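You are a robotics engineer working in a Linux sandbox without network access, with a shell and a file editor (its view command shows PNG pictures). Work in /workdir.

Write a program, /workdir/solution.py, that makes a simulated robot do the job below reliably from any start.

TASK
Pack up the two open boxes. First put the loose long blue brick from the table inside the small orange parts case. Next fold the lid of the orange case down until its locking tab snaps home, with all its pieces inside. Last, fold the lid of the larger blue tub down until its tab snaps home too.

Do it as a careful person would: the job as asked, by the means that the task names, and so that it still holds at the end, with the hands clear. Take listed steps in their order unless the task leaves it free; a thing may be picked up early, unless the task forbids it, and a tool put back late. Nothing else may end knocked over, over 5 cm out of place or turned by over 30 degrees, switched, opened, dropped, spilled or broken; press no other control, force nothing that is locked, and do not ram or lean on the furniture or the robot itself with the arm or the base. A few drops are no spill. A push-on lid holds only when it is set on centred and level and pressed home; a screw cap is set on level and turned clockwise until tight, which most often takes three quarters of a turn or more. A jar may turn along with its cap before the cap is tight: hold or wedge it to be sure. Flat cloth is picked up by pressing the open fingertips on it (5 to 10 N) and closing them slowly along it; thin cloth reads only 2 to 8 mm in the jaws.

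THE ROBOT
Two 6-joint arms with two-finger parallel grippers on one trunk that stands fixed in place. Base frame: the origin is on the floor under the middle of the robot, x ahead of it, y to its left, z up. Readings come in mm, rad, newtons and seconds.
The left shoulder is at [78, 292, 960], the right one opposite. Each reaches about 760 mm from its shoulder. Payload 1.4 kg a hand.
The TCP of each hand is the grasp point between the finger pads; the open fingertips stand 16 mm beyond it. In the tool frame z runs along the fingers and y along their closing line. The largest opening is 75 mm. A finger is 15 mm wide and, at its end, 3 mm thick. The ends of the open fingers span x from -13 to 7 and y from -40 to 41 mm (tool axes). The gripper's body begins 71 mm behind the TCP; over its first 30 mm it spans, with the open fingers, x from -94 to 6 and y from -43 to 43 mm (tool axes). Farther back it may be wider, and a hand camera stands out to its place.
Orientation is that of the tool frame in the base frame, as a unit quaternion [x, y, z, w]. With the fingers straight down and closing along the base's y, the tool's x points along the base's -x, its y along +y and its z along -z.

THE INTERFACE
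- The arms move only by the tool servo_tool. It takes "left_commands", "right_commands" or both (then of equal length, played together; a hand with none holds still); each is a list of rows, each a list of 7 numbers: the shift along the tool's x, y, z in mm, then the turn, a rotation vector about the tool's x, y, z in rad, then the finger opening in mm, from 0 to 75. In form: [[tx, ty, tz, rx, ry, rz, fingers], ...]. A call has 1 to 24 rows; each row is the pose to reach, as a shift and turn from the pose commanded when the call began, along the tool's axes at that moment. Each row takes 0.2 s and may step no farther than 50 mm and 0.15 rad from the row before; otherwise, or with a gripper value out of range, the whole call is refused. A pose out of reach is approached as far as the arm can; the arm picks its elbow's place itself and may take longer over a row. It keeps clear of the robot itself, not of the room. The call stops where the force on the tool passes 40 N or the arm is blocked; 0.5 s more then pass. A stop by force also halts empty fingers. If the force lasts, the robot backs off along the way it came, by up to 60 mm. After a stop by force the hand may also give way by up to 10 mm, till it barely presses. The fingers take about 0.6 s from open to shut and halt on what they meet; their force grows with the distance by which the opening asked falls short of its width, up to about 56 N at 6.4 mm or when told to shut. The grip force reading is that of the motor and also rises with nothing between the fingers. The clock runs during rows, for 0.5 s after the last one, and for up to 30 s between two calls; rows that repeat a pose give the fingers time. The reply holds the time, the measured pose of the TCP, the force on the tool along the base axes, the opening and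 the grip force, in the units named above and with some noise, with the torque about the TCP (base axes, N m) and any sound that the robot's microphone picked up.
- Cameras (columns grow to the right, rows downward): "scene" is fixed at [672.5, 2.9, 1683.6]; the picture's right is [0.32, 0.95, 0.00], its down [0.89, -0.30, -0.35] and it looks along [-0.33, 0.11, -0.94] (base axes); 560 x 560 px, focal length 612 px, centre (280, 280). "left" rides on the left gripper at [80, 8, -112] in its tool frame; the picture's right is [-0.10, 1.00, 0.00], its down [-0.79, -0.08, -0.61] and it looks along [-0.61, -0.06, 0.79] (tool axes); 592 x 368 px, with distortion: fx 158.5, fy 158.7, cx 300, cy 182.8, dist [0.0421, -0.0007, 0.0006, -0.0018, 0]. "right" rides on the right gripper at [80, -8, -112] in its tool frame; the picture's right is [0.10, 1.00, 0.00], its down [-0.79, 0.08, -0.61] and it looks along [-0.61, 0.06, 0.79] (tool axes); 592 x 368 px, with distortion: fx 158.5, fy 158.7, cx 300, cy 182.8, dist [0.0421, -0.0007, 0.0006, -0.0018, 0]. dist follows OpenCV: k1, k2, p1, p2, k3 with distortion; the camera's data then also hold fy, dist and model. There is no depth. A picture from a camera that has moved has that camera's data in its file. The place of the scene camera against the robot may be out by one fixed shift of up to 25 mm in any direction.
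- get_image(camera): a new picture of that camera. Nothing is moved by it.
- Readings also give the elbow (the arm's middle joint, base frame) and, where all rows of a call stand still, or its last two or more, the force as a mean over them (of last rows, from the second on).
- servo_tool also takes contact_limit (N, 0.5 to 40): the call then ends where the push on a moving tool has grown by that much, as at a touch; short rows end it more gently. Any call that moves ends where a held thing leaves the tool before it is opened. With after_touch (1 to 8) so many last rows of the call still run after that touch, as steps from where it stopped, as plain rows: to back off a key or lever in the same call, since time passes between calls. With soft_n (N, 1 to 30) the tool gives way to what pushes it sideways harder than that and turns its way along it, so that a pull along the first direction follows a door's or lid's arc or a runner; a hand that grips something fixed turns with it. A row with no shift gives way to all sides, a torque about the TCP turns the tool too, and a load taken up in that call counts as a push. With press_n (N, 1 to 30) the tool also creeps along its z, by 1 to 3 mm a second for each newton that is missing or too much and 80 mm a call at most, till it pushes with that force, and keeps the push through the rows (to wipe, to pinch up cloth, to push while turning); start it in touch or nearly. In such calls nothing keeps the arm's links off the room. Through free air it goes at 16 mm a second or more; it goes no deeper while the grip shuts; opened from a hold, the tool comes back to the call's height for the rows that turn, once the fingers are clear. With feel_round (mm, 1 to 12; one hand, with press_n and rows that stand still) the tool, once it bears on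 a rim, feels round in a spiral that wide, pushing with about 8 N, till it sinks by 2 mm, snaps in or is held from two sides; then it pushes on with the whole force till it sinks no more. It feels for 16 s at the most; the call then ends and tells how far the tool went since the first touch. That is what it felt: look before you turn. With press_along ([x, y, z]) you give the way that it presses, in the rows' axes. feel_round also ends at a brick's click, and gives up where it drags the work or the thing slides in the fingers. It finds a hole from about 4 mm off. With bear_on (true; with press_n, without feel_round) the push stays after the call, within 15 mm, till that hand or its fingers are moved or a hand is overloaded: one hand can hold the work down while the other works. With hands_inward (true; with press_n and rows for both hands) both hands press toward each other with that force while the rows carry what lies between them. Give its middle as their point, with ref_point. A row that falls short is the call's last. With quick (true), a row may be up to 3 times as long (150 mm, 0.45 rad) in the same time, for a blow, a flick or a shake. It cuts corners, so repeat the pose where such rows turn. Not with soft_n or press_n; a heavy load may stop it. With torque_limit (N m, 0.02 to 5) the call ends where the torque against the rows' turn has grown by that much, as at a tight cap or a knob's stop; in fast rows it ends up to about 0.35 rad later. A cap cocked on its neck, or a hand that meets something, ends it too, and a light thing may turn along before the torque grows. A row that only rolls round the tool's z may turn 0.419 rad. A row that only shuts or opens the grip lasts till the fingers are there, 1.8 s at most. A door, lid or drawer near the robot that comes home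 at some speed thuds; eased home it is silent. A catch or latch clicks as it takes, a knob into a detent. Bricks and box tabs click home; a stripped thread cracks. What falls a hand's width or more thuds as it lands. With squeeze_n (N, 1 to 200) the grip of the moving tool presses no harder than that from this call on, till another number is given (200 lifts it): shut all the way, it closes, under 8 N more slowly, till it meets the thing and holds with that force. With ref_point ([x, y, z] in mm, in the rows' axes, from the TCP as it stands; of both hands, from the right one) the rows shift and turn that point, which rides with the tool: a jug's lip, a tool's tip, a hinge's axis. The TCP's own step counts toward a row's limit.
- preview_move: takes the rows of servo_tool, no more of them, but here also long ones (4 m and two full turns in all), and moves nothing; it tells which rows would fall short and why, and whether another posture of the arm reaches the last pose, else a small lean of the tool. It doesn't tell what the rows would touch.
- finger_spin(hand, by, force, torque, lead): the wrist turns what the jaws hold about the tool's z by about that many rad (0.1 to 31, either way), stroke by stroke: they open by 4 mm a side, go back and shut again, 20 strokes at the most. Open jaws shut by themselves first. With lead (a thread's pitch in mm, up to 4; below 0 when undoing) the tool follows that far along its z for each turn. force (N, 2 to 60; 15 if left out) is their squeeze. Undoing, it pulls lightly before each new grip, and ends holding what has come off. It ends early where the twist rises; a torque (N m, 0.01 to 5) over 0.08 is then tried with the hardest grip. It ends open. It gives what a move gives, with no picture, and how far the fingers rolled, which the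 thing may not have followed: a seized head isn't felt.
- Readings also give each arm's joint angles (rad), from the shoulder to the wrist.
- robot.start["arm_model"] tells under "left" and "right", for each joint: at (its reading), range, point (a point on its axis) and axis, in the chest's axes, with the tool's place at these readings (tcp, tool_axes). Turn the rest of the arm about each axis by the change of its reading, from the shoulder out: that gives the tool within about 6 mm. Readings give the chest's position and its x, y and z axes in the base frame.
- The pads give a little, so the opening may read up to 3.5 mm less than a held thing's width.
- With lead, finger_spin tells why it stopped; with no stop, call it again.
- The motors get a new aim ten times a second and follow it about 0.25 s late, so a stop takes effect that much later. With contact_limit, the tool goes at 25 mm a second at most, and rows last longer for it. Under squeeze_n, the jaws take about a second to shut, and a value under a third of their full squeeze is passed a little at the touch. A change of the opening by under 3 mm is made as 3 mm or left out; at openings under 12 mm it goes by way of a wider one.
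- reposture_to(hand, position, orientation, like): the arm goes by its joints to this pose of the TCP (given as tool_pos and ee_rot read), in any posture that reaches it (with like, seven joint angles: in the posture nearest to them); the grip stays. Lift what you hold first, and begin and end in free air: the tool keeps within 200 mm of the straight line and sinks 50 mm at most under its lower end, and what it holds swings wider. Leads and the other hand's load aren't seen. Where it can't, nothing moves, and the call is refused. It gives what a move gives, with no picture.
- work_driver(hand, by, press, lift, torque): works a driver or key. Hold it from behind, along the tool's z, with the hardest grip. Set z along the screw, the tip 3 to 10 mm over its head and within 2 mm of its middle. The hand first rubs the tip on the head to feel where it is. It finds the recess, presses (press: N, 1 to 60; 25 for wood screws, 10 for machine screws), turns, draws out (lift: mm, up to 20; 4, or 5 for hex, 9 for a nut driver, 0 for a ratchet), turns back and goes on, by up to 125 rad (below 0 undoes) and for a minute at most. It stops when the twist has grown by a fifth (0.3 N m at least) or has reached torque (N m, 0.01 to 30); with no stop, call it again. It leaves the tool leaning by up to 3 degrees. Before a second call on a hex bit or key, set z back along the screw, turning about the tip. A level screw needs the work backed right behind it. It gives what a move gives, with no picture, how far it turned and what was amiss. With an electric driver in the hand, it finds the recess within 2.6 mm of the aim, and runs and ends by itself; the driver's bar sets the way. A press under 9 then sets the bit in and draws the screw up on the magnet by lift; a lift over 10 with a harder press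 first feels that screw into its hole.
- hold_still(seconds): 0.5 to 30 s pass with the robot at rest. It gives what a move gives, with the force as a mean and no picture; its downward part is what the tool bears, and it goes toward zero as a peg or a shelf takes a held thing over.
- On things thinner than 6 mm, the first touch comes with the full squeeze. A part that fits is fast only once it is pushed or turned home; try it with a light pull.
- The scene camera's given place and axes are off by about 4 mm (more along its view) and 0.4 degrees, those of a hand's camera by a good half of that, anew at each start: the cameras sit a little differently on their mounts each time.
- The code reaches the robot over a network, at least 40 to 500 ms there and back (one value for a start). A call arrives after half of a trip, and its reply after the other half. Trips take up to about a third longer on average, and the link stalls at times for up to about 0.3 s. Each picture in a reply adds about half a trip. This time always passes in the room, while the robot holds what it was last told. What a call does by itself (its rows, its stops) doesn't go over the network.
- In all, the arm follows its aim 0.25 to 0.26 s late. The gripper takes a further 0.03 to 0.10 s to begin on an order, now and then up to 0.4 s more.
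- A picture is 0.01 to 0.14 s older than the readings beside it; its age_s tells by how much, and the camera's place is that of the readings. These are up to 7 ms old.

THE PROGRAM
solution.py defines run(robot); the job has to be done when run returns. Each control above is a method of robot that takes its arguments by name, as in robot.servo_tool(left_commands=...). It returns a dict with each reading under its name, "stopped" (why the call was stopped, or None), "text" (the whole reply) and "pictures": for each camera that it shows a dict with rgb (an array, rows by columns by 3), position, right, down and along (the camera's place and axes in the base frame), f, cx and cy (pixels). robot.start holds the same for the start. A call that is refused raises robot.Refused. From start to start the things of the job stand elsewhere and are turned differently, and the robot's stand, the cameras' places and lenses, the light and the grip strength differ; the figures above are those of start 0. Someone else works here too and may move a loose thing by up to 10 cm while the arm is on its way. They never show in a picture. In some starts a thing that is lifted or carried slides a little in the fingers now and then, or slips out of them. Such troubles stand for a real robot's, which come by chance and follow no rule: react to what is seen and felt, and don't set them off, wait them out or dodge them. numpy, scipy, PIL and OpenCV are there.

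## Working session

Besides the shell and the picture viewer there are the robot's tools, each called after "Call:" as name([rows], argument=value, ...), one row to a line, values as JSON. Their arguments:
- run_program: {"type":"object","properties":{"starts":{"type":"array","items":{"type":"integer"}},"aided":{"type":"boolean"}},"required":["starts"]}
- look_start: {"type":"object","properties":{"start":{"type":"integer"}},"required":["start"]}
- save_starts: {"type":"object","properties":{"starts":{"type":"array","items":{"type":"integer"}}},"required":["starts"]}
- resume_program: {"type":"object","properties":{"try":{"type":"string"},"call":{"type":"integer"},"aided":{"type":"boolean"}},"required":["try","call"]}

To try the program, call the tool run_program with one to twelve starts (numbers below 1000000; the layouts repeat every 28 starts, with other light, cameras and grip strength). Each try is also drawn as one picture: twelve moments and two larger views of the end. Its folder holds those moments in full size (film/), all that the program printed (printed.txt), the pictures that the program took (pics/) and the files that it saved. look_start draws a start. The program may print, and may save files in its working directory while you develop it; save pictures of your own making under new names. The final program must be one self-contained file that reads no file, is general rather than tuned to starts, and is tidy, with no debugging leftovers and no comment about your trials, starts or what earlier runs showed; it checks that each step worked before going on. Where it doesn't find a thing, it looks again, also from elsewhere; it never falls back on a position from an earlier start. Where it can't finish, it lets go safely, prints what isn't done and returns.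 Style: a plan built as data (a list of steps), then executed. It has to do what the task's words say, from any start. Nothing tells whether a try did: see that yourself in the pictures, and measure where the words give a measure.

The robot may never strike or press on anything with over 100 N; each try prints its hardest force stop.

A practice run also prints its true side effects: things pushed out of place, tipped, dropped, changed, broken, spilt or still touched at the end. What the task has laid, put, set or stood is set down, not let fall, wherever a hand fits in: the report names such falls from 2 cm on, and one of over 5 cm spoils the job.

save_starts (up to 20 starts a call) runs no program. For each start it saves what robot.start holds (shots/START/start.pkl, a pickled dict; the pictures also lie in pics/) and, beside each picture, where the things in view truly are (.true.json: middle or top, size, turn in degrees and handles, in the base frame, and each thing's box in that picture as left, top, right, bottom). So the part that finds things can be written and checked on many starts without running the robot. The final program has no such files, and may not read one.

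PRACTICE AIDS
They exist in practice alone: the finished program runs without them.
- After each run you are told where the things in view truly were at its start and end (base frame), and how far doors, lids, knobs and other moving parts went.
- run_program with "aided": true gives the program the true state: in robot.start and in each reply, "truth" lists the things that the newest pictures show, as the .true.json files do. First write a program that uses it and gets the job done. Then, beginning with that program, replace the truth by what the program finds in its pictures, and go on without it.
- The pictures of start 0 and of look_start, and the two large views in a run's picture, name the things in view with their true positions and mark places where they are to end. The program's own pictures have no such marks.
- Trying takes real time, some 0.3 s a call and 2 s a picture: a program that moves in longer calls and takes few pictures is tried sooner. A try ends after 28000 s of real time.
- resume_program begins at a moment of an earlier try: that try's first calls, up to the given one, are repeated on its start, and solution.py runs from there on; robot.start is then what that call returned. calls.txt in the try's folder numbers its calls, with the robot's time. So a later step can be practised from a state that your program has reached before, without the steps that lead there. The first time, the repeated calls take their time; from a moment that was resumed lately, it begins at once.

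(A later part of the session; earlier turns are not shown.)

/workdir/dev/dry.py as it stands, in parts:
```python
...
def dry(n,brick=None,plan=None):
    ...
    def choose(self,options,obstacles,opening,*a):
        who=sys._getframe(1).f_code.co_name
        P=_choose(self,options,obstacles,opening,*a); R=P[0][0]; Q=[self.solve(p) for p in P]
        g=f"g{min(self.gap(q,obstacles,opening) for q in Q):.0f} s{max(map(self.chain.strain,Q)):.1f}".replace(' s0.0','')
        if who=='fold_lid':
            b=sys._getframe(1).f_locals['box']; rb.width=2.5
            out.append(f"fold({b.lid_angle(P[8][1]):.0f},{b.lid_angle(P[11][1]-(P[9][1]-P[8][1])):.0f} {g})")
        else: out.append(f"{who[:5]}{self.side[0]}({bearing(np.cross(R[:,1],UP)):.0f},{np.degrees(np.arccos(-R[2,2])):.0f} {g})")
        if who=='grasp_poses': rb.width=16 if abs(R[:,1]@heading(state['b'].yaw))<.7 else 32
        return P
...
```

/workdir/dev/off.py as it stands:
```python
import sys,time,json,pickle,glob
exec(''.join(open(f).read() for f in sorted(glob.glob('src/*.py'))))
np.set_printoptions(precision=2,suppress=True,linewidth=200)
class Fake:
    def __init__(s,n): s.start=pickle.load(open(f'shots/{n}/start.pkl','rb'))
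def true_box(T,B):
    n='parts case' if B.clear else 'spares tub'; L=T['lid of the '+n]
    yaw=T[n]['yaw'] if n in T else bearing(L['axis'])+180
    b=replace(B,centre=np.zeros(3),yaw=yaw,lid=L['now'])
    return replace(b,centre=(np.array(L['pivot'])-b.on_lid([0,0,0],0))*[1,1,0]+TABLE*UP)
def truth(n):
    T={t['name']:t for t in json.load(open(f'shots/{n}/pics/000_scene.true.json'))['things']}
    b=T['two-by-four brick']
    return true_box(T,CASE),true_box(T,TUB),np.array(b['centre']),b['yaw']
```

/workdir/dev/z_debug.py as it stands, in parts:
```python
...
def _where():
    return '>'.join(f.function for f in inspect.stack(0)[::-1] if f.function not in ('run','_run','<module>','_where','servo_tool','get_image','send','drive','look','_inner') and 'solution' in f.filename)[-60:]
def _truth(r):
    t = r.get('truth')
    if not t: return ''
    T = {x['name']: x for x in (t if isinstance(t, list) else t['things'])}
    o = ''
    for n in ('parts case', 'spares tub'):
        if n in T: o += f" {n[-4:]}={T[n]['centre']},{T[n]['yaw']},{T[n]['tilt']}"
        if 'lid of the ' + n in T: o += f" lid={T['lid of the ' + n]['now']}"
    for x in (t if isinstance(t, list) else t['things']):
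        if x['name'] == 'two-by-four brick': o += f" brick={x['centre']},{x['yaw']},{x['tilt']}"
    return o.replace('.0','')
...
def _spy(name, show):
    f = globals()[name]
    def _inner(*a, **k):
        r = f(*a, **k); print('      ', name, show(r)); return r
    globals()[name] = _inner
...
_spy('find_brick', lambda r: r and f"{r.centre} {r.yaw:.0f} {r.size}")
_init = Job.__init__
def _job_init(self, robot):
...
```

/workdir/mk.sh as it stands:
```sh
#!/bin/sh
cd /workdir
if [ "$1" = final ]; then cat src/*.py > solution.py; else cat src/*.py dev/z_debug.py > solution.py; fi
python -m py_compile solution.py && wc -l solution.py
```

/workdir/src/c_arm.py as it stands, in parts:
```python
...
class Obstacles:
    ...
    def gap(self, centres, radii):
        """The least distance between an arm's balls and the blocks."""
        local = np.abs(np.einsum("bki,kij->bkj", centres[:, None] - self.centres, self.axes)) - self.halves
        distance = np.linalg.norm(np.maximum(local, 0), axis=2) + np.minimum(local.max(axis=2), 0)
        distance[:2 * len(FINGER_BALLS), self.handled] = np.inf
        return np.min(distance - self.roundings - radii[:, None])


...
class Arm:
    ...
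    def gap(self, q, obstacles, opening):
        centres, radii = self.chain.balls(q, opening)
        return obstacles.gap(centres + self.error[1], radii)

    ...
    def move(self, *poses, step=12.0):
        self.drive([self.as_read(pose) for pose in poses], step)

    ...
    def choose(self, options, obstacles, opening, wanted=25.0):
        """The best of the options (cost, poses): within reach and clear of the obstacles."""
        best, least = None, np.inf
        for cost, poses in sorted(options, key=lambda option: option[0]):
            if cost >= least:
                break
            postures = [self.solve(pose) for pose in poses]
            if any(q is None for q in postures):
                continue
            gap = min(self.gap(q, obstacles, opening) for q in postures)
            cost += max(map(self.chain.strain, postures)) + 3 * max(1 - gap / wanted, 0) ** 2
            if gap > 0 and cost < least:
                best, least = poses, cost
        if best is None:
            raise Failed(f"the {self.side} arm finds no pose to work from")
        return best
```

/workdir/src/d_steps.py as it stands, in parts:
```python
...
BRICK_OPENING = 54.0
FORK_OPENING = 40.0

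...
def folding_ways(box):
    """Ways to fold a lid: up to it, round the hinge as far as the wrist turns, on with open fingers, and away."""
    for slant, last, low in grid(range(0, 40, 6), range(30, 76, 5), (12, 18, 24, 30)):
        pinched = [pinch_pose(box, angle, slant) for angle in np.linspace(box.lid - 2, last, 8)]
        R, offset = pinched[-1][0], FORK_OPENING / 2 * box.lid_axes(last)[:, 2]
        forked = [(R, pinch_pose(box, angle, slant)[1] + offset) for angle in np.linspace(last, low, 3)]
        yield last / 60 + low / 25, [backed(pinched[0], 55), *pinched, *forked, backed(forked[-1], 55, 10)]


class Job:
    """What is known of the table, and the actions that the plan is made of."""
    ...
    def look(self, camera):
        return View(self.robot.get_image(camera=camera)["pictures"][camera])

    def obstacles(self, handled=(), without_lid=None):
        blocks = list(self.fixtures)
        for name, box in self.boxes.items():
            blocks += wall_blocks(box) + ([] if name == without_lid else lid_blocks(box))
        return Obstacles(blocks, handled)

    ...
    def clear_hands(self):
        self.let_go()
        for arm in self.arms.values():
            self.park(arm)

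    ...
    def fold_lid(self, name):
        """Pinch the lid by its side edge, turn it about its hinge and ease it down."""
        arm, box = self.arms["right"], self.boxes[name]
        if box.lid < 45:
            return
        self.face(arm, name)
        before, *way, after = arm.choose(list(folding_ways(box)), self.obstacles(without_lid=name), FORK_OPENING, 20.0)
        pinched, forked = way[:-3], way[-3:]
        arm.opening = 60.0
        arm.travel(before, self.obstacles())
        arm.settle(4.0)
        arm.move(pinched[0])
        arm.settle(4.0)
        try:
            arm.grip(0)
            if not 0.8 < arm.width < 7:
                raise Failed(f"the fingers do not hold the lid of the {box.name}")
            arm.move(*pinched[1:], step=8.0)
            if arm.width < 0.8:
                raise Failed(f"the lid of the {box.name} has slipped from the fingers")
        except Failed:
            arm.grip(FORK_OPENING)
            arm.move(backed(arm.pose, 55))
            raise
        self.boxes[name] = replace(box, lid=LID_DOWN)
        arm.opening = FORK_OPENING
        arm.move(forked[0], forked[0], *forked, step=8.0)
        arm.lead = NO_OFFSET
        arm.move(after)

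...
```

```bash
cd /workdir; python - <<'E'
s=open('src/d_steps.py').read()
s=s.replace("FORK_OPENING = 40.0","LID_OPENING = 60.0").replace("FORK_OPENING","LID_OPENING")
s=s.replace('''(12, 18, 24, 30)):
        pinched''','''(12, 18, 24, 30)):
        if last - low > 48:
            continue
        pinched''')
s=s.replace('''        before, *way, after = arm.choose(list(folding_ways(box)), self.obstacles(without_lid=name), LID_OPENING, 20.0)
''','''        openings = [LID_OPENING] * 2 + [3.0] * 7 + [LID_OPENING] * 4
        before, *way, after = arm.choose(folding_ways(box), self.obstacles(without_lid=name), openings, 20.0)
''').replace("arm.opening = 60.0","arm.opening = LID_OPENING").replace("arm.move(forked[0], forked[0], *forked, step=8.0)","arm.move(*forked, step=8.0)")
open('src/d_steps.py','w').write(s)
s=open('src/c_arm.py').read()
s=s.replace("gap = min(self.gap(q, obstacles, opening) for q in postures)","gap = min(self.gap(q, obstacles, w) for q, w in zip(postures, np.broadcast_to(opening, len(poses))))")
open('src/c_arm.py','w').write(s)
s=open('dev/dry.py').read()
s=s.replace("min(self.gap(q,obstacles,opening) for q in Q)","min(self.gap(q,obstacles,w) for q,w in zip(Q,np.broadcast_to(opening,len(Q))))")
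open('dev/dry.py','w').write(s)
s=open('dev/z_debug.py').read()
s=s.replace("_init = Job.__init__",'''_spy('find_box_again', lambda r: f"{r[0].centre} {r[0].yaw:.1f} lid={r[0].lid} share={r[1]:.2f}")
_spy('shows_brick', str)
_carry = carry_out
def carry_out(job, words, action, *a):
    print('STEP', words)
    ok = _carry(job, words, action, *a)
    if EXTRA and action in (Job.snap_lid, Job.fold_lid):
        job.clear_hands(); job.look('scene')
    return ok
EXTRA = True
_init = Job.__init__''')
s=s.replace("if x['name'] == 'two-by-four brick': o +=","if x['name'] == 'two-by-four brick' and x['centre'][0] < 760: o +=")
s=s.replace("'look','_inner')","'look','_inner','carry_out','hand_view','move','pack_brick','clear_hands')")
open('dev/z_debug.py','w').write(s)
E
python dev/dry.py | sed 's/peerr([^)]*) //; s/graspr.*placer([^)]*)//'; ./mk.sh
```

```text
0 127s cpu4  fold(30,18 g20 s0.5) snap_r(-15,30 g25) F40 fold(30,12 g19) snap_l(5,5 g81 s0.1) F40
1 116s cpu3  fold(60,12 g16 s0.3) snap_r(18,20 g47) F40 fold(30,12 g19) snap_l(1,10 g81 s0.1) F40
2 108s cpu4  fold(60,12 g16 s0.4) snap_r(23,15 g47) F40 fold(30,12 g19) snap_l(5,5 g81 s0.1) F40
3 105s cpu4  fold(65,18 g25 s0.3) snap_r(20,15 g47) F40 fold(30,12 g19) snap_l(5,5 g81 s0.1) F40
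4 110s cpu4  fold(60,12 g16 s0.2) snap_r(17,15 g47) F40 fold(30,12 g19) snap_l(1,10 g81 s0.1) F40
5 111s cpu5  fold(65,18 g25 s0.8) snap_r(16,10 g47 s0.1) F40 fold(30,12 g19) snap_l(0,10 g81 s0.1) F40
6 122s cpu5  !route19 fold(60,12 g17 s0.5) snap_r(9,35 g26) F40 fold(30,12 g19) snap_l(1,10 g81 s0.1) F40
7 106s cpu4  fold(65,18 g25 s0.3) snap_r(20,15 g47) F40 fold(30,12 g19) snap_l(5,5 g81 s0.1) F40
8 108s cpu4  fold(60,12 g16 s0.3) snap_r(16,20 g47) F40 fold(30,12 g19) snap_l(0,10 g81 s0.1) F40
9 109s cpu4  fold(60,12 g16 s0.3) snap_r(16,20 g47) F40 fold(30,12 g19) snap_l(1,10 g81 s0.1) F40
10 109s cpu4  fold(60,12 g16 s0.2) snap_r(8,20 g44) F40 fold(30,12 g19) snap_l(-8,15 g81) F40
11 116s cpu4  fold(60,12 g16 s0.4) snap_r(23,20 g47) F40 fold(30,12 g19) snap_l(5,5 g81 s0.1) F40
12 126s cpu5  fold(30,18 g20 s0.9) snap_r(-20,25 g23) F40 fold(30,12 g19) snap_l(0,10 g81 s0.1) F40
13 108s cpu5  fold(65,18 g25 s0.3) snap_r(20,15 g47) F40 fold(30,12 g19) snap_l(5,5 g81 s0.1) F40
14 127s cpu4  fold(30,18 g20 s0.3) snap_r(-5,35 g25) F40 fold(30,12 g19) snap_l(1,10 g81 s0.1) F40
15 116s cpu4  !route16 fold(50,12 g16 s0.1) snap_r(5,40 g23) F40 fold(30,12 g18) snap_l(-3,20 g80) F40
16 104s cpu5  fold(70,24 g33 s0.4) snap_r(20,10 g47) F40 fold(30,12 g19) snap_l(5,5 g81 s0.1) F40
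17 112s cpu4  fold(60,12 g16 s0.3) snap_r(15,20 g47) F40 fold(30,12 g19) snap_l(0,10 g81 s0.1) F40
18 123s cpu6  fold(40,18 g23 s0.9) snap_r(-14,25 g26) F40 fold(30,12 g19) snap_l(5,5 g81 s0.1) F40
19 124s cpu6  fold(40,18 g23 s0.5) snap_r(-26,30 g25) F40 fold(30,12 g19) snap_l(-8,15 g81) F40
20 107s cpu4  fold(60,12 g16 s0.2) snap_r(8,20 g44) F40 fold(30,12 g19) snap_l(-8,15 g81) F40
21 120s cpu4  fold(30,18 g20 s0.6) snap_r(-6,30 g26) F40 fold(30,12 g19) snap_l(1,10 g81 s0.1) F40
22 108s cpu4  fold(60,12 g16 s0.3) snap_r(15,20 g47) F40 fold(30,12 g19) snap_l(1,10 g81 s0.1) F40
23 108s cpu4  fold(60,12 g16 s0.3) snap_r(15,20 g47) F40 fold(30,12 g19) snap_l(1,10 g81 s0.1) F40
24 119s cpu4  fold(60,12 g16 s0.2) snap_r(8,20 g44) F40 fold(30,12 g19) snap_l(-8,15 g81) F40
25 110s cpu4  fold(60,12 g16 s0.2) snap_r(8,20 g45) F40 fold(30,12 g19) snap_l(-8,15 g81) F40
26 107s cpu4  fold(65,18 g25 s0.7) snap_r(26,10 g47 s0.1) F40 fold(30,12 g18) snap_l(10,5 g81) F40
27 108s cpu2  fold(45,18 g21 s0.2) snap_r(13,25 g46) F40 fold(30,12 g18) snap_l(-3,20 g80) F40
1182 solution.py
```

Call:
run_program(starts=[0,2,13,15,17,26], aided=true)

```text
start 0: the program ran to its end; ended at 194 s after 100 calls; force stops 0; side effects: none; picture: runs/006_start0/film.png
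truly, at the start (base frame, mm): two-by-four brick middle [377.0, 69.0, 766.0], turned 141.0 degrees; parts case middle [577.0, -125.0, 782.0], turned 48.0 degrees; lid of the parts case middle [516.0, -71.0, 857.0], turned to 115.0 degrees (shut 0.0, open 115.0); lid of the spares tub middle [631.0, 218.0, 907.0], turned to 115.0 degrees (shut 0.0, open 115.0); empty parts bag middle [456.0, -46.0, 762.0], its own corners [[375.0, -51.0, 761.0], [440.0, -126.0, 760.0], [536.0, -40.0, 763.0], [474.0, 32.0, 761.0]], 100% lying open; one-by-four brick middle [527.0, -155.0, 770.0], turned 132.0 degrees; one-by-four brick middle [534.0, -144.0, 770.0], turned 140.0 degrees; two-by-two brick middle [543.0, -122.0, 770.0], turned 63.0 degrees; spares tub middle [553.0, 295.0, 798.0], turned -135.0 degrees; two-by-four plate middle [563.0, -163.0, 766.0], turned 53.0 degrees; two-by-two brick middle [571.0, -189.0, 770.0], turned 128.0 degrees; one-by-two brick middle [592.0, -167.0, 770.0], turned 73.0 degrees
truly, at the end (base frame, mm): two-by-four brick middle [615.0, -85.0, 770.0], turned 52.0 degrees; parts case middle [586.0, -117.0, 782.0], turned 52.0 degrees; lid of the parts case middle [590.0, -120.0, 802.0], turned to -0.0 degrees (shut 0.0, open 115.0); lid of the spares tub middle [544.0, 296.0, 834.0], turned to -0.0 degrees (shut 0.0, open 115.0); spares tub middle [548.0, 293.0, 798.0], turned -133.0 degrees
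truly, parts that move: lid of the parts case turns from 0 (shut) to 115 (open) degrees: 115 at the start, -0 to 115 on the way, -0 at the end; lid of the spares tub turns from 0 (shut) to 115 (open) degrees: 115 at the start, -0 to 115 on the way, -0 at the end
, -12.8, 4.1] op=2.6/55.8
 83 t=166.5 r fold_lid n=10 tip=[472.2 263.2 882. ] lag=[ 0.1 -0.7  1.6] [-0.7  0.1  0.5] F=[-4.5, -11.9, 2.5] op=60.2/0.0
 84 t=168.1 r fold_lid n=5 tip=[424.9 239.9 895.9] lag=[ 1.6 -0.3 -9.9] [-1.   0.3  0.2] F=[4.3, 9.5, -3.5] op=60.2/0.1
 85 t=172.0 r park>travel n=16 tip=[ 579.7 -222.5  914.4] lag=[ 2.3  1.1 -4.1] [-0.4  0.2  0.3] F=[2.5, 0.6, -1.9] op=60.2/0.1
 86 t=175.6 r park>travel n=15 tip=[ 255.9 -422.7  983.7] lag=[ 3.3 -1.2 -0.3] [-0.3  0.   0.5] F=[1.2, -0.9, 0.2] op=60.2/0.1
 87 PIC scene  case=[586, -117, 782],52,0 lid=-0  tub=[547, 294, 798],-133,0 lid=2.5 brick=[615, -85, 770],52,0
STEP snap the blue tub shut
 88 t=178.3 l snap_lid>face>peer>travel n=9 tip=[501.2 307.2 962.8] lag=[-4.2  1.7 -0.1] [0.1 0.3 0.8] F=[-0.1, 0.0, 0.6] op=0.0/42.5
 89 PIC left snap_lid>face>align case=[586, -117, 782],52,0 lid=-0  tub=[547, 294, 798],-133,0 lid=2.5 brick=[615, -85, 770],52,0
       hand_error [ 1.1  1.8 -2.8] [ 6.7  4.4 -5.2] share=0.95
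 90 t=181.9 l snap_lid>travel n=8 tip=[505.8 336.9 889.6] lag=[-1.1 -2.6  2.8] [-0.3 -0.7 -0.6] F=[-4.2, -1.3, -0.1] op=0.0/43.3
 91 t=182.9 l snap_lid n=2 tip=[508.3 337.7 870.4] lag=[ 1.3 -1.8  6.5] [-0.3 -0.9 -0.6] F=[-1.2, -1.3, 2.4] op=0.0/43.3
 92 t=183.7 l snap_lid>settle n=1 tip=[506.9 339.1 864.2] lag=[ 1.1 -2.   5.7] [-0.  -0.8 -0.4] F=[-2.6, -0.3, 0.9] op=0.0/43.2
 93 t=185.1 l snap_lid>touch_down n=4 tip=[507.5 339.3 843.5] lag=[ 1.7 -1.8  6.3] [-0.  -0.8 -0.4] F=[-0.8, 0.1, 1.4] op=0.0/42.5
 94 t=186.2 l snap_lid>touch_down n=2 tip=[507.3 339.5 837.1] lag=[ 1.5 -1.6  6.9] [-0.  -0.8 -0.4] F=[-1.0, -1.6, 2.1] op=0.0/43.5
 95 t=187.2 l snap_lid>touch_down n=2 tip=[506.5 339.3 831.4] lag=[ 0.7 -1.8  8.2] [-0.  -0.8 -0.4] F=[0.0, 0.2, 1.6] op=0.0/43.6 heard: click
 96 t=188.2 l snap_lid>touch_down n=2 tip=[506.7 339.3 830.7] lag=[ 0.9 -1.8 14.5] [-0.  -0.8 -0.4] F=[2.3, -0.7, 6.6] op=0.0/43.3
 97 t=189.0 l snap_lid>press_until_click n=1 tip=[506.4 338.9 843.5] lag=[-0.3 -0.4  1. ] [ 0.  -0.  -0.1] F=[-1.0, 0.3, 0.5] op=0.0/43.5
 98 t=190.6 l snap_lid>rise n=5 tip=[503.5 338.8 884.8] lag=[-2.6 -0.1 -8.6] [-0.2  1.1  0.1] F=[-2.8, -0.9, -2.8] op=0.0/43.5
 99 t=193.6 l park>travel n=12 tip=[254.5 421.6 983.7] lag=[ 1.9  0.1 -0.3] [ 0.1  0.1 -0.1] F=[4.7, 2.9, 2.5] op=0.0/43.3
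100 PIC scene  case=[586, -117, 782],52,0 lid=-0  tub=[548, 293, 798],-133,0 lid=-0 brick=[615, -85, 770],52,0
STEP take the hands away
The blue brick is in the orange case, and both boxes are snapped shut.

start 2: the program ran to its end; ended at 175 s after 92 calls; force stops 0; side effects: none; picture: runs/006_start2/film.png
truly, at the start (base frame, mm): two-by-four brick middle [543.0, 89.0, 766.0], turned -145.0 degrees; parts case middle [563.0, -124.0, 782.0], turned -125.0 degrees; lid of the parts case middle [630.0, -171.0, 857.0], turned to 115.0 degrees (shut 0.0, open 115.0); lid of the spares tub middle [631.0, 218.0, 907.0], turned to 115.0 degrees (shut 0.0, open 115.0); empty parts bag middle [456.0, -46.0, 762.0], its own corners [[375.0, -50.0, 761.0], [440.0, -126.0, 760.0], [536.0, -40.0, 763.0], [474.0, 33.0, 761.0]], 100% lying open; one-by-two brick middle [545.0, -84.0, 770.0], turned -100.0 degrees; spares tub middle [553.0, 296.0, 798.0], turned -135.0 degrees; two-by-two brick middle [563.0, -60.0, 770.0], turned -45.0 degrees; two-by-four plate middle [574.0, -85.0, 766.0], turned -120.0 degrees; two-by-two brick middle [598.0, -124.0, 770.0], turned -110.0 degrees; one-by-four brick middle [604.0, -100.0, 770.0], turned -33.0 degrees; one-by-four brick middle [610.0, -89.0, 770.0], turned -41.0 degrees
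truly, at the end (base frame, mm): two-by-four brick middle [552.0, -148.0, 770.0], turned -128.0 degrees; parts case middle [571.0, -121.0, 782.0], turned -126.0 degrees; lid of the parts case middle [567.0, -118.0, 802.0], turned to -0.0 degrees (shut 0.0, open 115.0); lid of the spares tub middle [557.0, 300.0, 834.0], turned to -0.0 degrees (shut 0.0, open 115.0); spares tub middle [560.0, 297.0, 798.0], turned -135.0 degrees
truly, parts that move: lid of the parts case turns from 0 (shut) to 115 (open) degrees: 115 at the start, -0 to 115 on the way, -0 at the end; lid of the spares tub turns from 0 (shut) to 115 (open) degrees: 115 at the start, -0 to 115 on the way, -0 at the end; desk lamp switch slides from 0 (shut) to 2 (open) mm: -0 at the start, -0 to -0 on the way, -0 at the end
] op=2.5/58.9
 75 t=145.5 r fold_lid n=10 tip=[478.8 252.4 875.8] lag=[-0.1 -1.4  0.3] [-0.6  0.4  0.2] F=[-3.2, -8.3, 1.2] op=60.5/0.6
 76 t=147.3 r fold_lid n=6 tip=[432.1 231.3 895.8] lag=[  2.   -0.9 -10. ] [-1.4  0.4  0. ] F=[3.0, 6.6, -2.0] op=60.5/0.1
 77 t=151.2 r park>travel n=16 tip=[586.2  -7.5 941.7] lag=[ 1.6  1.7 -4.2] [-0.5 -0.3 -0. ] F=[5.2, 5.0, -0.5] op=60.5/0.1
 78 t=155.0 r park>travel n=16 tip=[ 493.1 -352.8  945. ] lag=[ 2.6 -0.7 -1. ] [-0.4 -0.3  0.1] F=[4.6, 1.1, 1.5] op=60.5/0.0
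 79 t=157.5 r park>travel n=9 tip=[ 253.6 -423.   984.4] lag=[ 1.  -1.4  0.4] [-0.2 -0.2  0.2] F=[3.7, -3.6, 2.8] op=60.5/0.1
 80 PIC scene  case=[571, -121, 782],-126,0 lid=-0  tub=[560, 297, 798],-135,0 lid=2.6 brick=[552, -148, 770],-128,0
STEP snap the blue tub shut
 81 t=160.0 l snap_lid>face>peer>travel n=9 tip=[509.4 298.6 964.2] lag=[-3.4  2.1  1.3] [0.3 0.2 0.7] F=[-0.2, 1.3, 0.8] op=0.0/45.2
 82 PIC left snap_lid>face>align case=[571, -121, 782],-126,0 lid=-0  tub=[560, 297, 798],-135,0 lid=2.6 brick=[552, -148, 770],-128,0
       hand_error [ 0.1 -5.2  0.7] [ -0.9 -12.4   9. ] share=0.79
 83 t=164.1 l snap_lid>travel n=10 tip=[513.8 328.6 890.5] lag=[-0.7 -2.3  3.7] [-0.4 -0.2 -0.7] F=[-7.3, -0.8, -0.4] op=0.0/45.6
 84 t=165.1 l snap_lid n=2 tip=[517.  328.8 870.7] lag=[ 2.4 -2.1  6.8] [-0.3 -0.8 -0.7] F=[4.5, -0.7, 2.0] op=0.0/45.4
 85 t=165.9 l snap_lid>settle n=1 tip=[513.8 330.6 863.9] lag=[ 1.2 -2.   5.6] [-0.2 -0.8 -0.6] F=[1.7, -0.2, 1.1] op=0.0/45.5
 86 t=167.3 l snap_lid>touch_down n=4 tip=[514.3 330.5 849.7] lag=[ 1.6 -2.1 12. ] [-0.2 -1.  -0.6] F=[1.6, 0.2, 4.1] op=0.0/45.7
 87 t=168.3 l snap_lid>touch_down n=2 tip=[514.2 331.  844. ] lag=[ 1.5 -1.6 13.2] [-0.2 -1.2 -0.6] F=[-0.1, 0.1, 5.8] op=0.0/45.5 heard: click
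 88 t=169.2 l snap_lid>touch_down n=2 tip=[514.  330.9 843.9] lag=[ 1.3 -1.7 20.1] [-0.2 -1.3 -0.6] F=[3.6, 0.4, 7.6] op=0.0/45.8
 89 t=170.2 l snap_lid>press_until_click n=2 tip=[514.5 330.5 843.6] lag=[ 0.5 -0.4  0.3] [ 0.   0.  -0.1] F=[-1.1, -0.3, 1.1] op=0.0/45.1
 90 t=171.8 l snap_lid>rise n=5 tip=[511.5 329.2 883.4] lag=[ -2.7  -1.2 -10. ] [-0.1  1.4 -0.1] F=[-7.6, -0.5, -3.3] op=0.0/45.0
 91 t=174.9 l park>travel n=12 tip=[256.4 421.  983.3] lag=[ 3.7 -0.5 -0.7] [-0.1 -0.5  0.2] F=[2.8, 0.6, 1.2] op=0.0/45.5
 92 PIC scene  case=[571, -121, 782],-126,0 lid=-0  tub=[560, 297, 798],-135,0 lid=-0 brick=[552, -148, 770],-128,0
STEP take the hands away
The blue brick is in the orange case, and both boxes are snapped shut.

start 13: the program ran to its end; ended at 249 s after 150 calls; force stops 1, the hardest at 40 N; side effects: none; picture: runs/006_start13/film.png
truly, at the start (base frame, mm): two-by-four brick middle [436.0, 179.0, 766.0], turned 100.0 degrees; parts case middle [574.0, -150.0, 782.0], turned -135.0 degrees; lid of the parts case middle [632.0, -208.0, 857.0], turned to 115.0 degrees (shut 0.0, open 115.0); lid of the spares tub middle [631.0, 218.0, 907.0], turned to 115.0 degrees (shut 0.0, open 115.0); empty parts bag middle [456.0, -46.0, 762.0], its own corners [[375.0, -51.0, 761.0], [440.0, -126.0, 760.0], [536.0, -40.0, 763.0], [474.0, 32.0, 761.0]], 100% lying open; one-by-two brick middle [563.0, -107.0, 770.0], turned -110.0 degrees; two-by-two brick middle [585.0, -87.0, 770.0], turned -55.0 degrees; spares tub middle [553.0, 295.0, 798.0], turned -135.0 degrees; two-by-four plate middle [591.0, -113.0, 766.0], turned -130.0 degrees; two-by-two brick middle [608.0, -156.0, 770.0], turned -120.0 degrees; one-by-four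 brick middle [619.0, -134.0, 770.0], turned -43.0 degrees; one-by-four brick middle [626.0, -123.0, 770.0], turned -51.0 degrees
truly, at the end (base frame, mm): two-by-four brick middle [563.0, -173.0, 770.0], turned 44.0 degrees; parts case middle [587.0, -150.0, 782.0], turned -136.0 degrees; lid of the parts case middle [583.0, -146.0, 802.0], turned to -0.0 degrees (shut 0.0, open 115.0); lid of the spares tub middle [631.0, 218.0, 907.0], turned to 115.0 degrees (shut 0.0, open 115.0); spares tub middle [553.0, 295.0, 798.0], turned -135.0 degrees
truly, parts that move: lid of the parts case turns from 0 (shut) to 115 (open) degrees: 115 at the start, -0 to 115 on the way, -0 at the end; lid of the spares tub turns from 0 (shut) to 115 (open) degrees: 115 at the start, 115 to 115 on the way, 115 at the end
4] op=0.0/0.1 stops so far: 3, the hardest at 40 N
139 t=233.4 r snap_lid>press_until_click n=6 tip=[ 555.3 -121.6  806.3] lag=[17.2  6.4 29.2] [ 1.6 -4.3 -0.1] F=[-9.1, -3.2, 10.2] op=0.0/0.0 stops so far: 3, the hardest at 40 N
140 t=234.6 r snap_lid>press_until_click n=3 tip=[ 555.8 -121.7  805.1] lag=[27.4  9.5 43.7] [ 2.6 -6.7 -0.1] F=[3.2, 1.4, 14.9] op=0.0/0.0 stops so far: 3, the hardest at 40 N
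141 t=235.8 r snap_lid>press_until_click n=3 tip=[ 555.  -121.2  803.8] lag=[36.9 13.5 57.8] [ 3.3 -9.  -0. ] F=[-5.7, -3.1, 17.3] op=0.0/0.0 stops so far: 3, the hardest at 40 N
142 t=237.1 r snap_lid>press_until_click n=3 tip=[ 554.6 -121.2  802. ] lag=[47.2 17.1 70.7] [  4.2 -11.4  -0.1] F=[2.6, 0.4, 21.3] op=0.0/0.1 stops so far: 3, the hardest at 40 N
143 t=238.3 r snap_lid>press_until_click n=3 tip=[ 553.1 -121.   799.9] lag=[56.8 21.1 82.7] [  4.9 -13.7   0. ] F=[2.0, 1.0, 25.9] op=0.0/0.0 stops so far: 3, the hardest at 40 N
144 t=239.5 r snap_lid>press_until_click n=3 tip=[ 551.4 -121.6  793.7] lag=[66.8 24.6 90.1] [  5.6 -15.3  -0. ] F=[-1.3, -1.3, 27.8] op=0.0/0.0 stops so far: 3, the hardest at 40 N
145 t=240.8 r snap_lid>press_until_click n=3 tip=[ 556.2 -121.7  807.8] lag=[ 83.   28.5 117. ] [  6.6 -19.6  -0.1] F=[-7.4, -2.6, 2.7] op=0.0/0.0 stops so far: 4, the hardest at 40 N stopped in row 3 (right hand): the arm was blocked (hand on something outside); the commanded pose is now the measured one
snap the orange case shut: the right arm stopped short (stopped in row 3 (right hand): the arm was blocked (hand on something outside); the commanded pose is now the measured one)
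146 t=242.0 r let_go>grip n=3 tip=[ 556.3 -121.4  809.1] lag=[0.1 0.3 1.2] [ 0.3 -0.2  0. ] F=[-8.6, -3.8, 3.2] op=0.0/0.1 stops so far: 4, the hardest at 40 N
147 t=243.4 r let_go>rise n=4 tip=[ 554.8 -122.2  846.5] lag=[-1.3 -0.7 -7.5] [-0.4  0.8 -0. ] F=[-13.5, -6.2, -0.7] op=0.0/0.1 stops so far: 4, the hardest at 40 N
148 t=247.3 r park>travel n=16 tip=[ 345.6 -392.1  975.6] lag=[ 5.  -2.4 -8.4] [-0.4  2.1  0.2] F=[6.6, -0.9, 2.5] op=0.0/0.1 stops so far: 4, the hardest at 40 N
149 t=248.8 r park>travel n=4 tip=[ 255.5 -423.7  979.1] lag=[ 3.5 -2.1 -4.8] [-0.6  2.3  0.5] F=[6.5, -2.7, 3.0] op=0.0/0.0 stops so far: 4, the hardest at 40 N
150 PIC scene  case=[587, -150, 782],-136,0 lid=-0  tub=[553, 295, 798],-135,0 lid=115 brick=[563, -173, 770],44,0
STEP take the hands away
Not done: snap the orange case shut; fold down the lid of the blue tub; snap the blue tub shut

start 15: the program ran to its end; ended at 198 s after 94 calls; force stops 0; side effects: none; picture: runs/006_start15/film.png
truly, at the start (base frame, mm): two-by-four brick middle [450.0, 105.0, 766.0], turned -13.0 degrees; parts case middle [637.0, -213.0, 782.0], turned 44.0 degrees; lid of the parts case middle [581.0, -154.0, 857.0], turned to 115.0 degrees (shut 0.0, open 115.0); lid of the spares tub middle [701.0, 147.0, 907.0], turned to 115.0 degrees (shut 0.0, open 115.0); empty parts bag middle [527.0, -117.0, 762.0], its own corners [[445.0, -121.0, 761.0], [510.0, -197.0, 760.0], [607.0, -110.0, 763.0], [544.0, -38.0, 761.0]], 100% lying open; one-by-four brick middle [584.0, -238.0, 770.0], turned 128.0 degrees; one-by-four brick middle [592.0, -228.0, 770.0], turned 136.0 degrees; two-by-two brick middle [603.0, -206.0, 770.0], turned 59.0 degrees; two-by-four plate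 middle [619.0, -249.0, 766.0], turned 49.0 degrees; two-by-two brick middle [625.0, -275.0, 770.0], turned 124.0 degrees; one-by-two brick middle [648.0, -255.0, 770.0], turned 69.0 degrees
truly, at the end (base frame, mm): two-by-four brick middle [684.0, -181.0, 770.0], turned 39.0 degrees; parts case middle [642.0, -213.0, 782.0], turned 42.0 degrees; lid of the parts case middle [645.0, -217.0, 802.0], turned to -0.0 degrees (shut 0.0, open 115.0); lid of the spares tub middle [623.0, 227.0, 834.0], turned to -0.0 degrees (shut 0.0, open 115.0); one-by-four brick middle [588.0, -237.0, 770.0], turned 126.0 degrees
truly, parts that move: lid of the parts case turns from 0 (shut) to 115 (open) degrees: 115 at the start, -0 to 115 on the way, -0 at the end; lid of the spares tub turns from 0 (shut) to 115 (open) degrees: 115 at the start, -0 to 115 on the way, -0 at the end
 0.2 -1.3 -0.3] [-0.4  0.8  0.3] F=[-1.4, -1.2, 1.9] op=60.2/0.1
 77 t=167.7 r fold_lid n=6 tip=[498.3 156.8 893.6] lag=[  1.2  -1.  -10.3] [-0.9  0.9  0.2] F=[4.8, 6.6, -3.9] op=60.2/0.2
 78 t=171.7 r park>travel n=16 tip=[ 556.8 -268.   903.2] lag=[ 1.3 -0.8 -5. ] [-0.5  0.4  0. ] F=[6.3, 2.4, -1.2] op=60.2/0.0
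 79 t=175.5 r park>travel n=15 tip=[ 253.8 -422.9  983.2] lag=[ 1.4 -1.4 -0.8] [-0.2  0.5  0.3] F=[1.0, -0.3, -0.1] op=60.2/0.1
 80 PIC scene  case=[642, -213, 782],42,0 lid=-0 lid=2.6 brick=[684, -181, 770],39,0
STEP snap the blue tub shut
 81 t=179.6 l snap_lid>face>peer>travel n=15 tip=[574.6 227.1 964.9] lag=[-4.   1.1  2. ] [0.1 0.2 0.4] F=[-1.7, 1.1, -0.2] op=0.0/41.5
 82 PIC left snap_lid>face>align case=[642, -213, 782],42,0 lid=-0  tub=[626, 224, 798],-133,0 lid=2.6 brick=[684, -181, 770],39,0
       hand_error [ 1.9  1.6 -1.8] [ 2.7 -4.6 -9.9] share=0.93
 83 t=182.9 l snap_lid>travel n=3 tip=[578.3 258.3 889.3] lag=[-1.9 -2.   2.5] [ 0.1 -0.6 -0.4] F=[-7.7, 0.9, -2.1] op=0.0/41.7
 84 t=184.0 l snap_lid n=2 tip=[579.4 258.5 870.3] lag=[-0.8 -1.9  6.5] [ 0.1 -0.7 -0.4] F=[2.8, -0.9, 1.9] op=0.0/41.2
 85 t=184.9 l snap_lid>settle n=1 tip=[579.  259.1 861.9] lag=[-1.6 -2.7  3.4] [ 0.1 -0.2 -0.6] F=[-11.0, 0.6, -1.0] op=0.0/41.3
 86 t=186.5 l snap_lid>touch_down n=4 tip=[582.  260.7 847.3] lag=[ 1.3 -1.2  7.9] [ 0.  -0.6 -0.3] F=[0.6, -0.6, 2.7] op=0.0/41.4
 87 t=187.6 l snap_lid>touch_down n=2 tip=[582.5 260.  840.8] lag=[ 1.8 -1.9  8.4] [ 0.  -0.7 -0.4] F=[-1.4, -0.1, 1.7] op=0.0/41.9
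 88 t=188.8 l snap_lid>touch_down n=2 tip=[582.6 260.4 836.8] lag=[ 1.9 -1.5 11.4] [ 0.  -0.7 -0.3] F=[2.4, -0.1, 4.1] op=0.0/41.2
 89 t=190.0 l snap_lid>touch_down n=2 tip=[583.  260.5 835.2] lag=[ 2.3 -1.4 16.8] [ 0.  -0.7 -0.3] F=[3.7, -0.6, 6.3] op=0.0/41.8
 90 t=191.3 l snap_lid>press_until_click n=3 tip=[580.3 259.2 838.7] lag=[16.9 -1.5 27.6] [-0.3 -5.  -0.1] F=[-5.9, 0.6, 5.7] op=0.0/41.8 heard: click
 91 t=192.7 l snap_lid>press_until_click n=3 tip=[581.  259.6 841.5] lag=[-1.9 -0.8 -3. ] [-0.1  0.5 -0.1] F=[-3.7, 0.1, -2.4] op=0.0/41.8
 92 t=194.2 l snap_lid>rise n=4 tip=[581.1 259.4 887.8] lag=[ 0.1 -0.3 -3.6] [0.1 0.2 0. ] F=[2.0, 0.2, -1.1] op=0.0/41.2
 93 t=197.6 l park>travel n=13 tip=[255.  422.3 984.4] lag=[2.4 0.7 0.4] [ 0.5  0.1 -0.3] F=[4.9, 1.4, 2.7] op=0.0/41.7
 94 PIC scene  case=[642, -213, 782],42,0 lid=-0 lid=-0 brick=[684, -181, 770],39,0
STEP take the hands away
The blue brick is in the orange case, and both boxes are snapped shut.

start 17: the program ran to its end; ended at 229 s after 109 calls; force stops 0; side effects: none; picture: runs/006_start17/film.png
truly, at the start (base frame, mm): two-by-four brick middle [448.0, 200.0, 766.0], turned 18.0 degrees; parts case middle [610.0, -185.0, 782.0], turned -135.0 degrees; lid of the parts case middle [667.0, -243.0, 857.0], turned to 115.0 degrees (shut 0.0, open 115.0); lid of the spares tub middle [666.0, 183.0, 907.0], turned to 115.0 degrees (shut 0.0, open 115.0); empty parts bag middle [491.0, -81.0, 762.0], its own corners [[410.0, -86.0, 761.0], [475.0, -161.0, 760.0], [572.0, -75.0, 763.0], [509.0, -3.0, 761.0]], 100% lying open; one-by-two brick middle [598.0, -143.0, 770.0], turned -110.0 degrees; spares tub middle [588.0, 260.0, 798.0], turned -135.0 degrees; two-by-two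 brick middle [620.0, -122.0, 770.0], turned -55.0 degrees; two-by-four plate middle [627.0, -148.0, 766.0], turned -130.0 degrees; two-by-two brick middle [644.0, -191.0, 770.0], turned -120.0 degrees; one-by-four brick middle [654.0, -169.0, 770.0], turned -43.0 degrees; one-by-four brick middle [662.0, -158.0, 770.0], turned -51.0 degrees
truly, at the end (base frame, mm): two-by-four brick middle [581.0, -222.0, 770.0], turned 44.0 degrees; parts case middle [614.0, -185.0, 782.0], turned -135.0 degrees; lid of the parts case middle [610.0, -181.0, 802.0], turned to -0.0 degrees (shut 0.0, open 115.0); lid of the spares tub middle [586.0, 260.0, 834.0], turned to -0.0 degrees (shut 0.0, open 115.0); spares tub middle [589.0, 258.0, 798.0], turned -132.0 degrees
truly, parts that move: lid of the parts case turns from 0 (shut) to 115 (open) degrees: 115 at the start, -0 to 115 on the way, -0 at the end; lid of the spares tub turns from 0 (shut) to 115 (open) degrees: 115 at the start, -0 to 115 on the way, -0 at the end; desk lamp switch slides from 0 (shut) to 2 (open) mm: -0 at the start, -0 to -0 on the way, -0 at the end
=16 tip=[ 558.6 -241.9  903.1] lag=[ 2.8  1.  -3.5] [-0.1  0.1  0.4] F=[5.3, 0.9, -2.2] op=59.4/0.1
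 93 t=204.2 r park>travel n=15 tip=[ 255.5 -424.1  983.5] lag=[ 3.  -2.5 -0.5] [-0.2 -0.   0.2] F=[3.3, -1.4, 2.1] op=59.4/0.1
 94 PIC scene  case=[614, -185, 782],-135,0 lid=-0  tub=[589, 258, 798],-132,0 lid=2.6 brick=[581, -222, 770],44,0
STEP snap the blue tub shut
 95 t=208.4 l snap_lid>face>peer>travel n=15 tip=[537.4 276.5 963.5] lag=[-4.3  2.5  0.6] [-0.1  0.5  0.7] F=[-7.1, 1.1, -2.6] op=0.0/42.2
 96 PIC left snap_lid>face>align case=[614, -185, 782],-135,0 lid=-0  tub=[589, 258, 798],-132,0 lid=2.6 brick=[581, -222, 770],44,0
       hand_error [ 1.2 -1.2 -1.7] [-4.5 10.1  0.4] share=0.95
 97 t=211.9 l snap_lid>travel n=5 tip=[544.4 304.7 891. ] lag=[ 1.  -3.5  4.1] [-0.2 -0.7 -0.7] F=[-12.7, 0.1, -2.6] op=0.0/42.6
 98 t=213.1 l snap_lid n=2 tip=[544.6 306.  870.9] lag=[ 1.2 -2.2  7. ] [-0.2 -0.7 -0.6] F=[3.0, 0.4, 1.5] op=0.0/42.3
 99 t=214.1 l snap_lid>settle n=1 tip=[543.1 307.2 864. ] lag=[ 0.9 -2.9  5.8] [-0.2 -0.5 -0.6] F=[2.1, -0.9, 0.6] op=0.0/42.5
100 t=215.7 l snap_lid>touch_down n=4 tip=[544.1 307.8 846.3] lag=[ 1.8 -2.3  8.1] [-0.2 -0.7 -0.5] F=[3.4, -0.5, 1.7] op=0.0/42.4
101 t=216.8 l snap_lid>touch_down n=2 tip=[543.5 308.1 842.2] lag=[ 1.3 -2.  11. ] [-0.2 -0.6 -0.5] F=[5.1, 0.3, 4.7] op=0.0/42.5
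102 t=218.0 l snap_lid>touch_down n=2 tip=[543.5 308.2 841.6] lag=[ 1.2 -1.9 17.4] [-0.2 -0.7 -0.5] F=[6.4, 0.4, 7.4] op=0.0/42.5
103 t=219.4 l snap_lid>press_until_click n=3 tip=[542.9 307.2 843.6] lag=[15.9 -0.3 28.2] [-0.1 -4.7 -0.1] F=[-2.0, -0.6, 6.9] op=0.0/42.0
104 t=220.8 l snap_lid>press_until_click n=3 tip=[542.6 307.  841.8] lag=[24.5 -0.3 40. ] [ 0.  -7.2 -0.1] F=[0.2, -1.0, 12.6] op=0.0/42.3
105 t=222.2 l snap_lid>press_until_click n=3 tip=[541.1 306.6 837.4] lag=[32.5 -0.5 48.7] [ 0.  -9.1 -0.1] F=[4.1, 0.3, 15.6] op=0.0/42.6 heard: click
106 t=223.9 l snap_lid>press_until_click n=5 tip=[542.5 307.7 840. ] lag=[-0.9 -0.4 -3.8] [-0.1  0.4 -0.1] F=[-2.3, -0.6, -0.8] op=0.0/42.2
107 t=225.5 l snap_lid>rise n=4 tip=[540.1 306.9 880.3] lag=[-2.2 -0.9 -9.6] [0.1 0.9 0. ] F=[-2.9, -0.1, -2.6] op=0.0/42.3
108 t=228.7 l park>travel n=12 tip=[255.7 421.2 983.7] lag=[ 3.  -0.3 -0.3] [ 0.1 -0.2  0.1] F=[-0.2, -1.9, -1.2] op=0.0/42.1
109 PIC scene  case=[614, -185, 782],-135,0 lid=-0  tub=[589, 258, 798],-132,0 lid=-0 brick=[581, -222, 770],44,0
STEP take the hands away
The blue brick is in the orange case, and both boxes are snapped shut.

start 26: the program ran to its end; ended at 282 s after 154 calls; force stops 0; side effects: none; picture: runs/006_start26/film.png
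truly, at the start (base frame, mm): two-by-four brick middle [403.0, 208.0, 766.0], turned -116.0 degrees; parts case middle [539.0, -115.0, 782.0], turned -135.0 degrees; lid of the parts case middle [597.0, -172.0, 857.0], turned to 115.0 degrees (shut 0.0, open 115.0); lid of the spares tub middle [595.0, 253.0, 907.0], turned to 115.0 degrees (shut 0.0, open 115.0); empty parts bag middle [421.0, -11.0, 762.0], its own corners [[339.0, -15.0, 761.0], [404.0, -91.0, 760.0], [501.0, -4.0, 763.0], [438.0, 68.0, 761.0]], 100% lying open; one-by-two brick middle [528.0, -72.0, 770.0], turned -110.0 degrees; spares tub middle [518.0, 331.0, 798.0], turned -135.0 degrees; two-by-two brick middle [549.0, -52.0, 770.0], turned -55.0 degrees; two-by-four plate middle [556.0, -78.0, 766.0], turned -130.0 degrees; two-by-two brick middle [573.0, -120.0, 770.0], turned -120.0 degrees; one-by-four brick middle [583.0, -98.0, 770.0], turned -43.0 degrees; one-by-four brick middle [591.0, -88.0, 770.0], turned -51.0 degrees; dark grey one-by-two plate middle [602.0, 20.0, 766.0], turned -125.0 degrees
truly, at the end (base frame, mm): two-by-four brick middle [535.0, -136.0, 770.0], turned -139.0 degrees; parts case middle [556.0, -112.0, 782.0], turned -136.0 degrees; lid of the parts case middle [552.0, -108.0, 802.0], turned to -0.0 degrees (shut 0.0, open 115.0); lid of the spares tub middle [528.0, 328.0, 834.0], turned to -0.0 degrees (shut 0.0, open 115.0); spares tub middle [531.0, 325.0, 798.0], turned -137.0 degrees
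truly, parts that move: lid of the parts case turns from 0 (shut) to 115 (open) degrees: 115 at the start, -0 to 115 on the way, -0 at the end; lid of the spares tub turns from 0 (shut) to 115 (open) degrees: 115 at the start, -0 to 115 on the way, -0 at the end; desk lamp switch slides from 0 (shut) to 2 (open) mm: -0 at the start, -0 to -0 on the way, -0 at the end
nap_lid n=2 tip=[499.  356.9 870.1] lag=[ 1.5 -2.9  6.4] [-0.1 -0.5 -0.5] F=[0.2, -0.2, 2.4] op=0.0/43.4
138 t=260.9 l snap_lid>settle n=1 tip=[497.8 357.5 864.4] lag=[ 1.6 -4.8  5.8] [-0.2 -0.4 -0.5] F=[-3.0, -0.7, 1.4] op=0.0/43.3
139 t=262.3 l snap_lid>touch_down n=4 tip=[498.3 360.1 841.9] lag=[ 2.1 -2.2  5.3] [-0.2 -0.4 -0.2] F=[-3.1, -1.3, 2.0] op=0.0/44.2
140 t=263.4 l snap_lid>touch_down n=2 tip=[499.6 360.2 836. ] lag=[ 3.3 -2.1  6.4] [-0.2 -0.6 -0.2] F=[-0.1, -0.5, 1.4] op=0.0/44.1
141 t=264.5 l snap_lid>touch_down n=2 tip=[498.1 359.9 831.1] lag=[ 1.9 -2.4  8.5] [-0.2 -0.4 -0.2] F=[1.3, -0.9, 3.7] op=0.0/43.9
142 t=265.6 l snap_lid>touch_down n=2 tip=[498.2 360.  830.6] lag=[ 2.  -2.3 15. ] [-0.2 -0.4 -0.2] F=[3.4, 1.0, 5.7] op=0.0/44.0
143 t=266.7 l snap_lid>press_until_click n=2 tip=[498.  358.6 841.3] lag=[ 6.6  0.6 20.5] [ 0.5 -2.5  0. ] F=[-1.7, -0.5, 6.1] op=0.0/44.0
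144 t=267.8 l snap_lid>press_until_click n=2 tip=[498.1 358.4 840.3] lag=[10.4  1.4 29.9] [ 0.8 -3.6  0.1] F=[-0.6, 0.9, 10.1] op=0.0/43.7
145 t=268.9 l snap_lid>press_until_click n=2 tip=[498.  358.2 839.1] lag=[14.5  2.2 39. ] [ 1.  -4.6 -0. ] F=[-3.7, -0.5, 12.1] op=0.0/43.9
146 t=269.9 l snap_lid>press_until_click n=2 tip=[498.3 357.3 838.6] lag=[19.1  2.4 48.6] [ 1.2 -5.7 -0. ] F=[2.3, 1.0, 17.0] op=0.0/44.1
147 t=271.0 l snap_lid>press_until_click n=2 tip=[498.1 358.7 837.6] lag=[23.6  5.  57.6] [ 1.5 -7.   0.1] F=[1.8, 0.6, 21.4] op=0.0/43.8
148 t=272.1 l snap_lid>press_until_click n=2 tip=[498.1 357.9 836.7] lag=[28.4  5.4 66.5] [ 1.8 -8.2  0. ] F=[-0.8, -0.5, 23.8] op=0.0/43.8
149 t=273.2 l snap_lid>press_until_click n=2 tip=[496.4 357.8 834.4] lag=[32.   6.5 73.9] [ 1.9 -8.8  0. ] F=[1.8, 0.9, 28.0] op=0.0/43.9
150 t=274.2 l snap_lid>press_until_click n=2 tip=[495.7 358.  831.7] lag=[36.7  8.1 80.8] [ 2.1 -9.8  0. ] F=[3.5, 0.8, 30.9] op=0.0/43.9
151 t=276.9 l snap_lid>press_until_click n=10 tip=[497.9 359.8 842.7] lag=[-0.3 -0.1  0.9] [-0.4  0.1  0.1] F=[-0.3, -0.1, 1.5] op=0.0/43.4
152 t=278.6 l snap_lid>rise n=5 tip=[495.9 359.2 884. ] lag=[-1.7 -0.5 -8.6] [-0.2  1.  -0. ] F=[0.6, -0.1, -1.8] op=0.0/43.7
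snap the blue tub shut: the tab of the blue tub has not snapped home
153 t=281.9 l park>travel n=13 tip=[255.7 421.9 983.4] lag=[ 3.2  0.5 -0.5] [-0.2  0.4 -0.1] F=[3.7, 2.6, 2.7] op=0.0/43.7
154 PIC scene  case=[556, -112, 782],-136,0 lid=-0  tub=[531, 325, 798],-137,0 lid=-0 brick=[535, -136, 770],-139,0
STEP take the hands away
Not done: snap the blue tub shut
```

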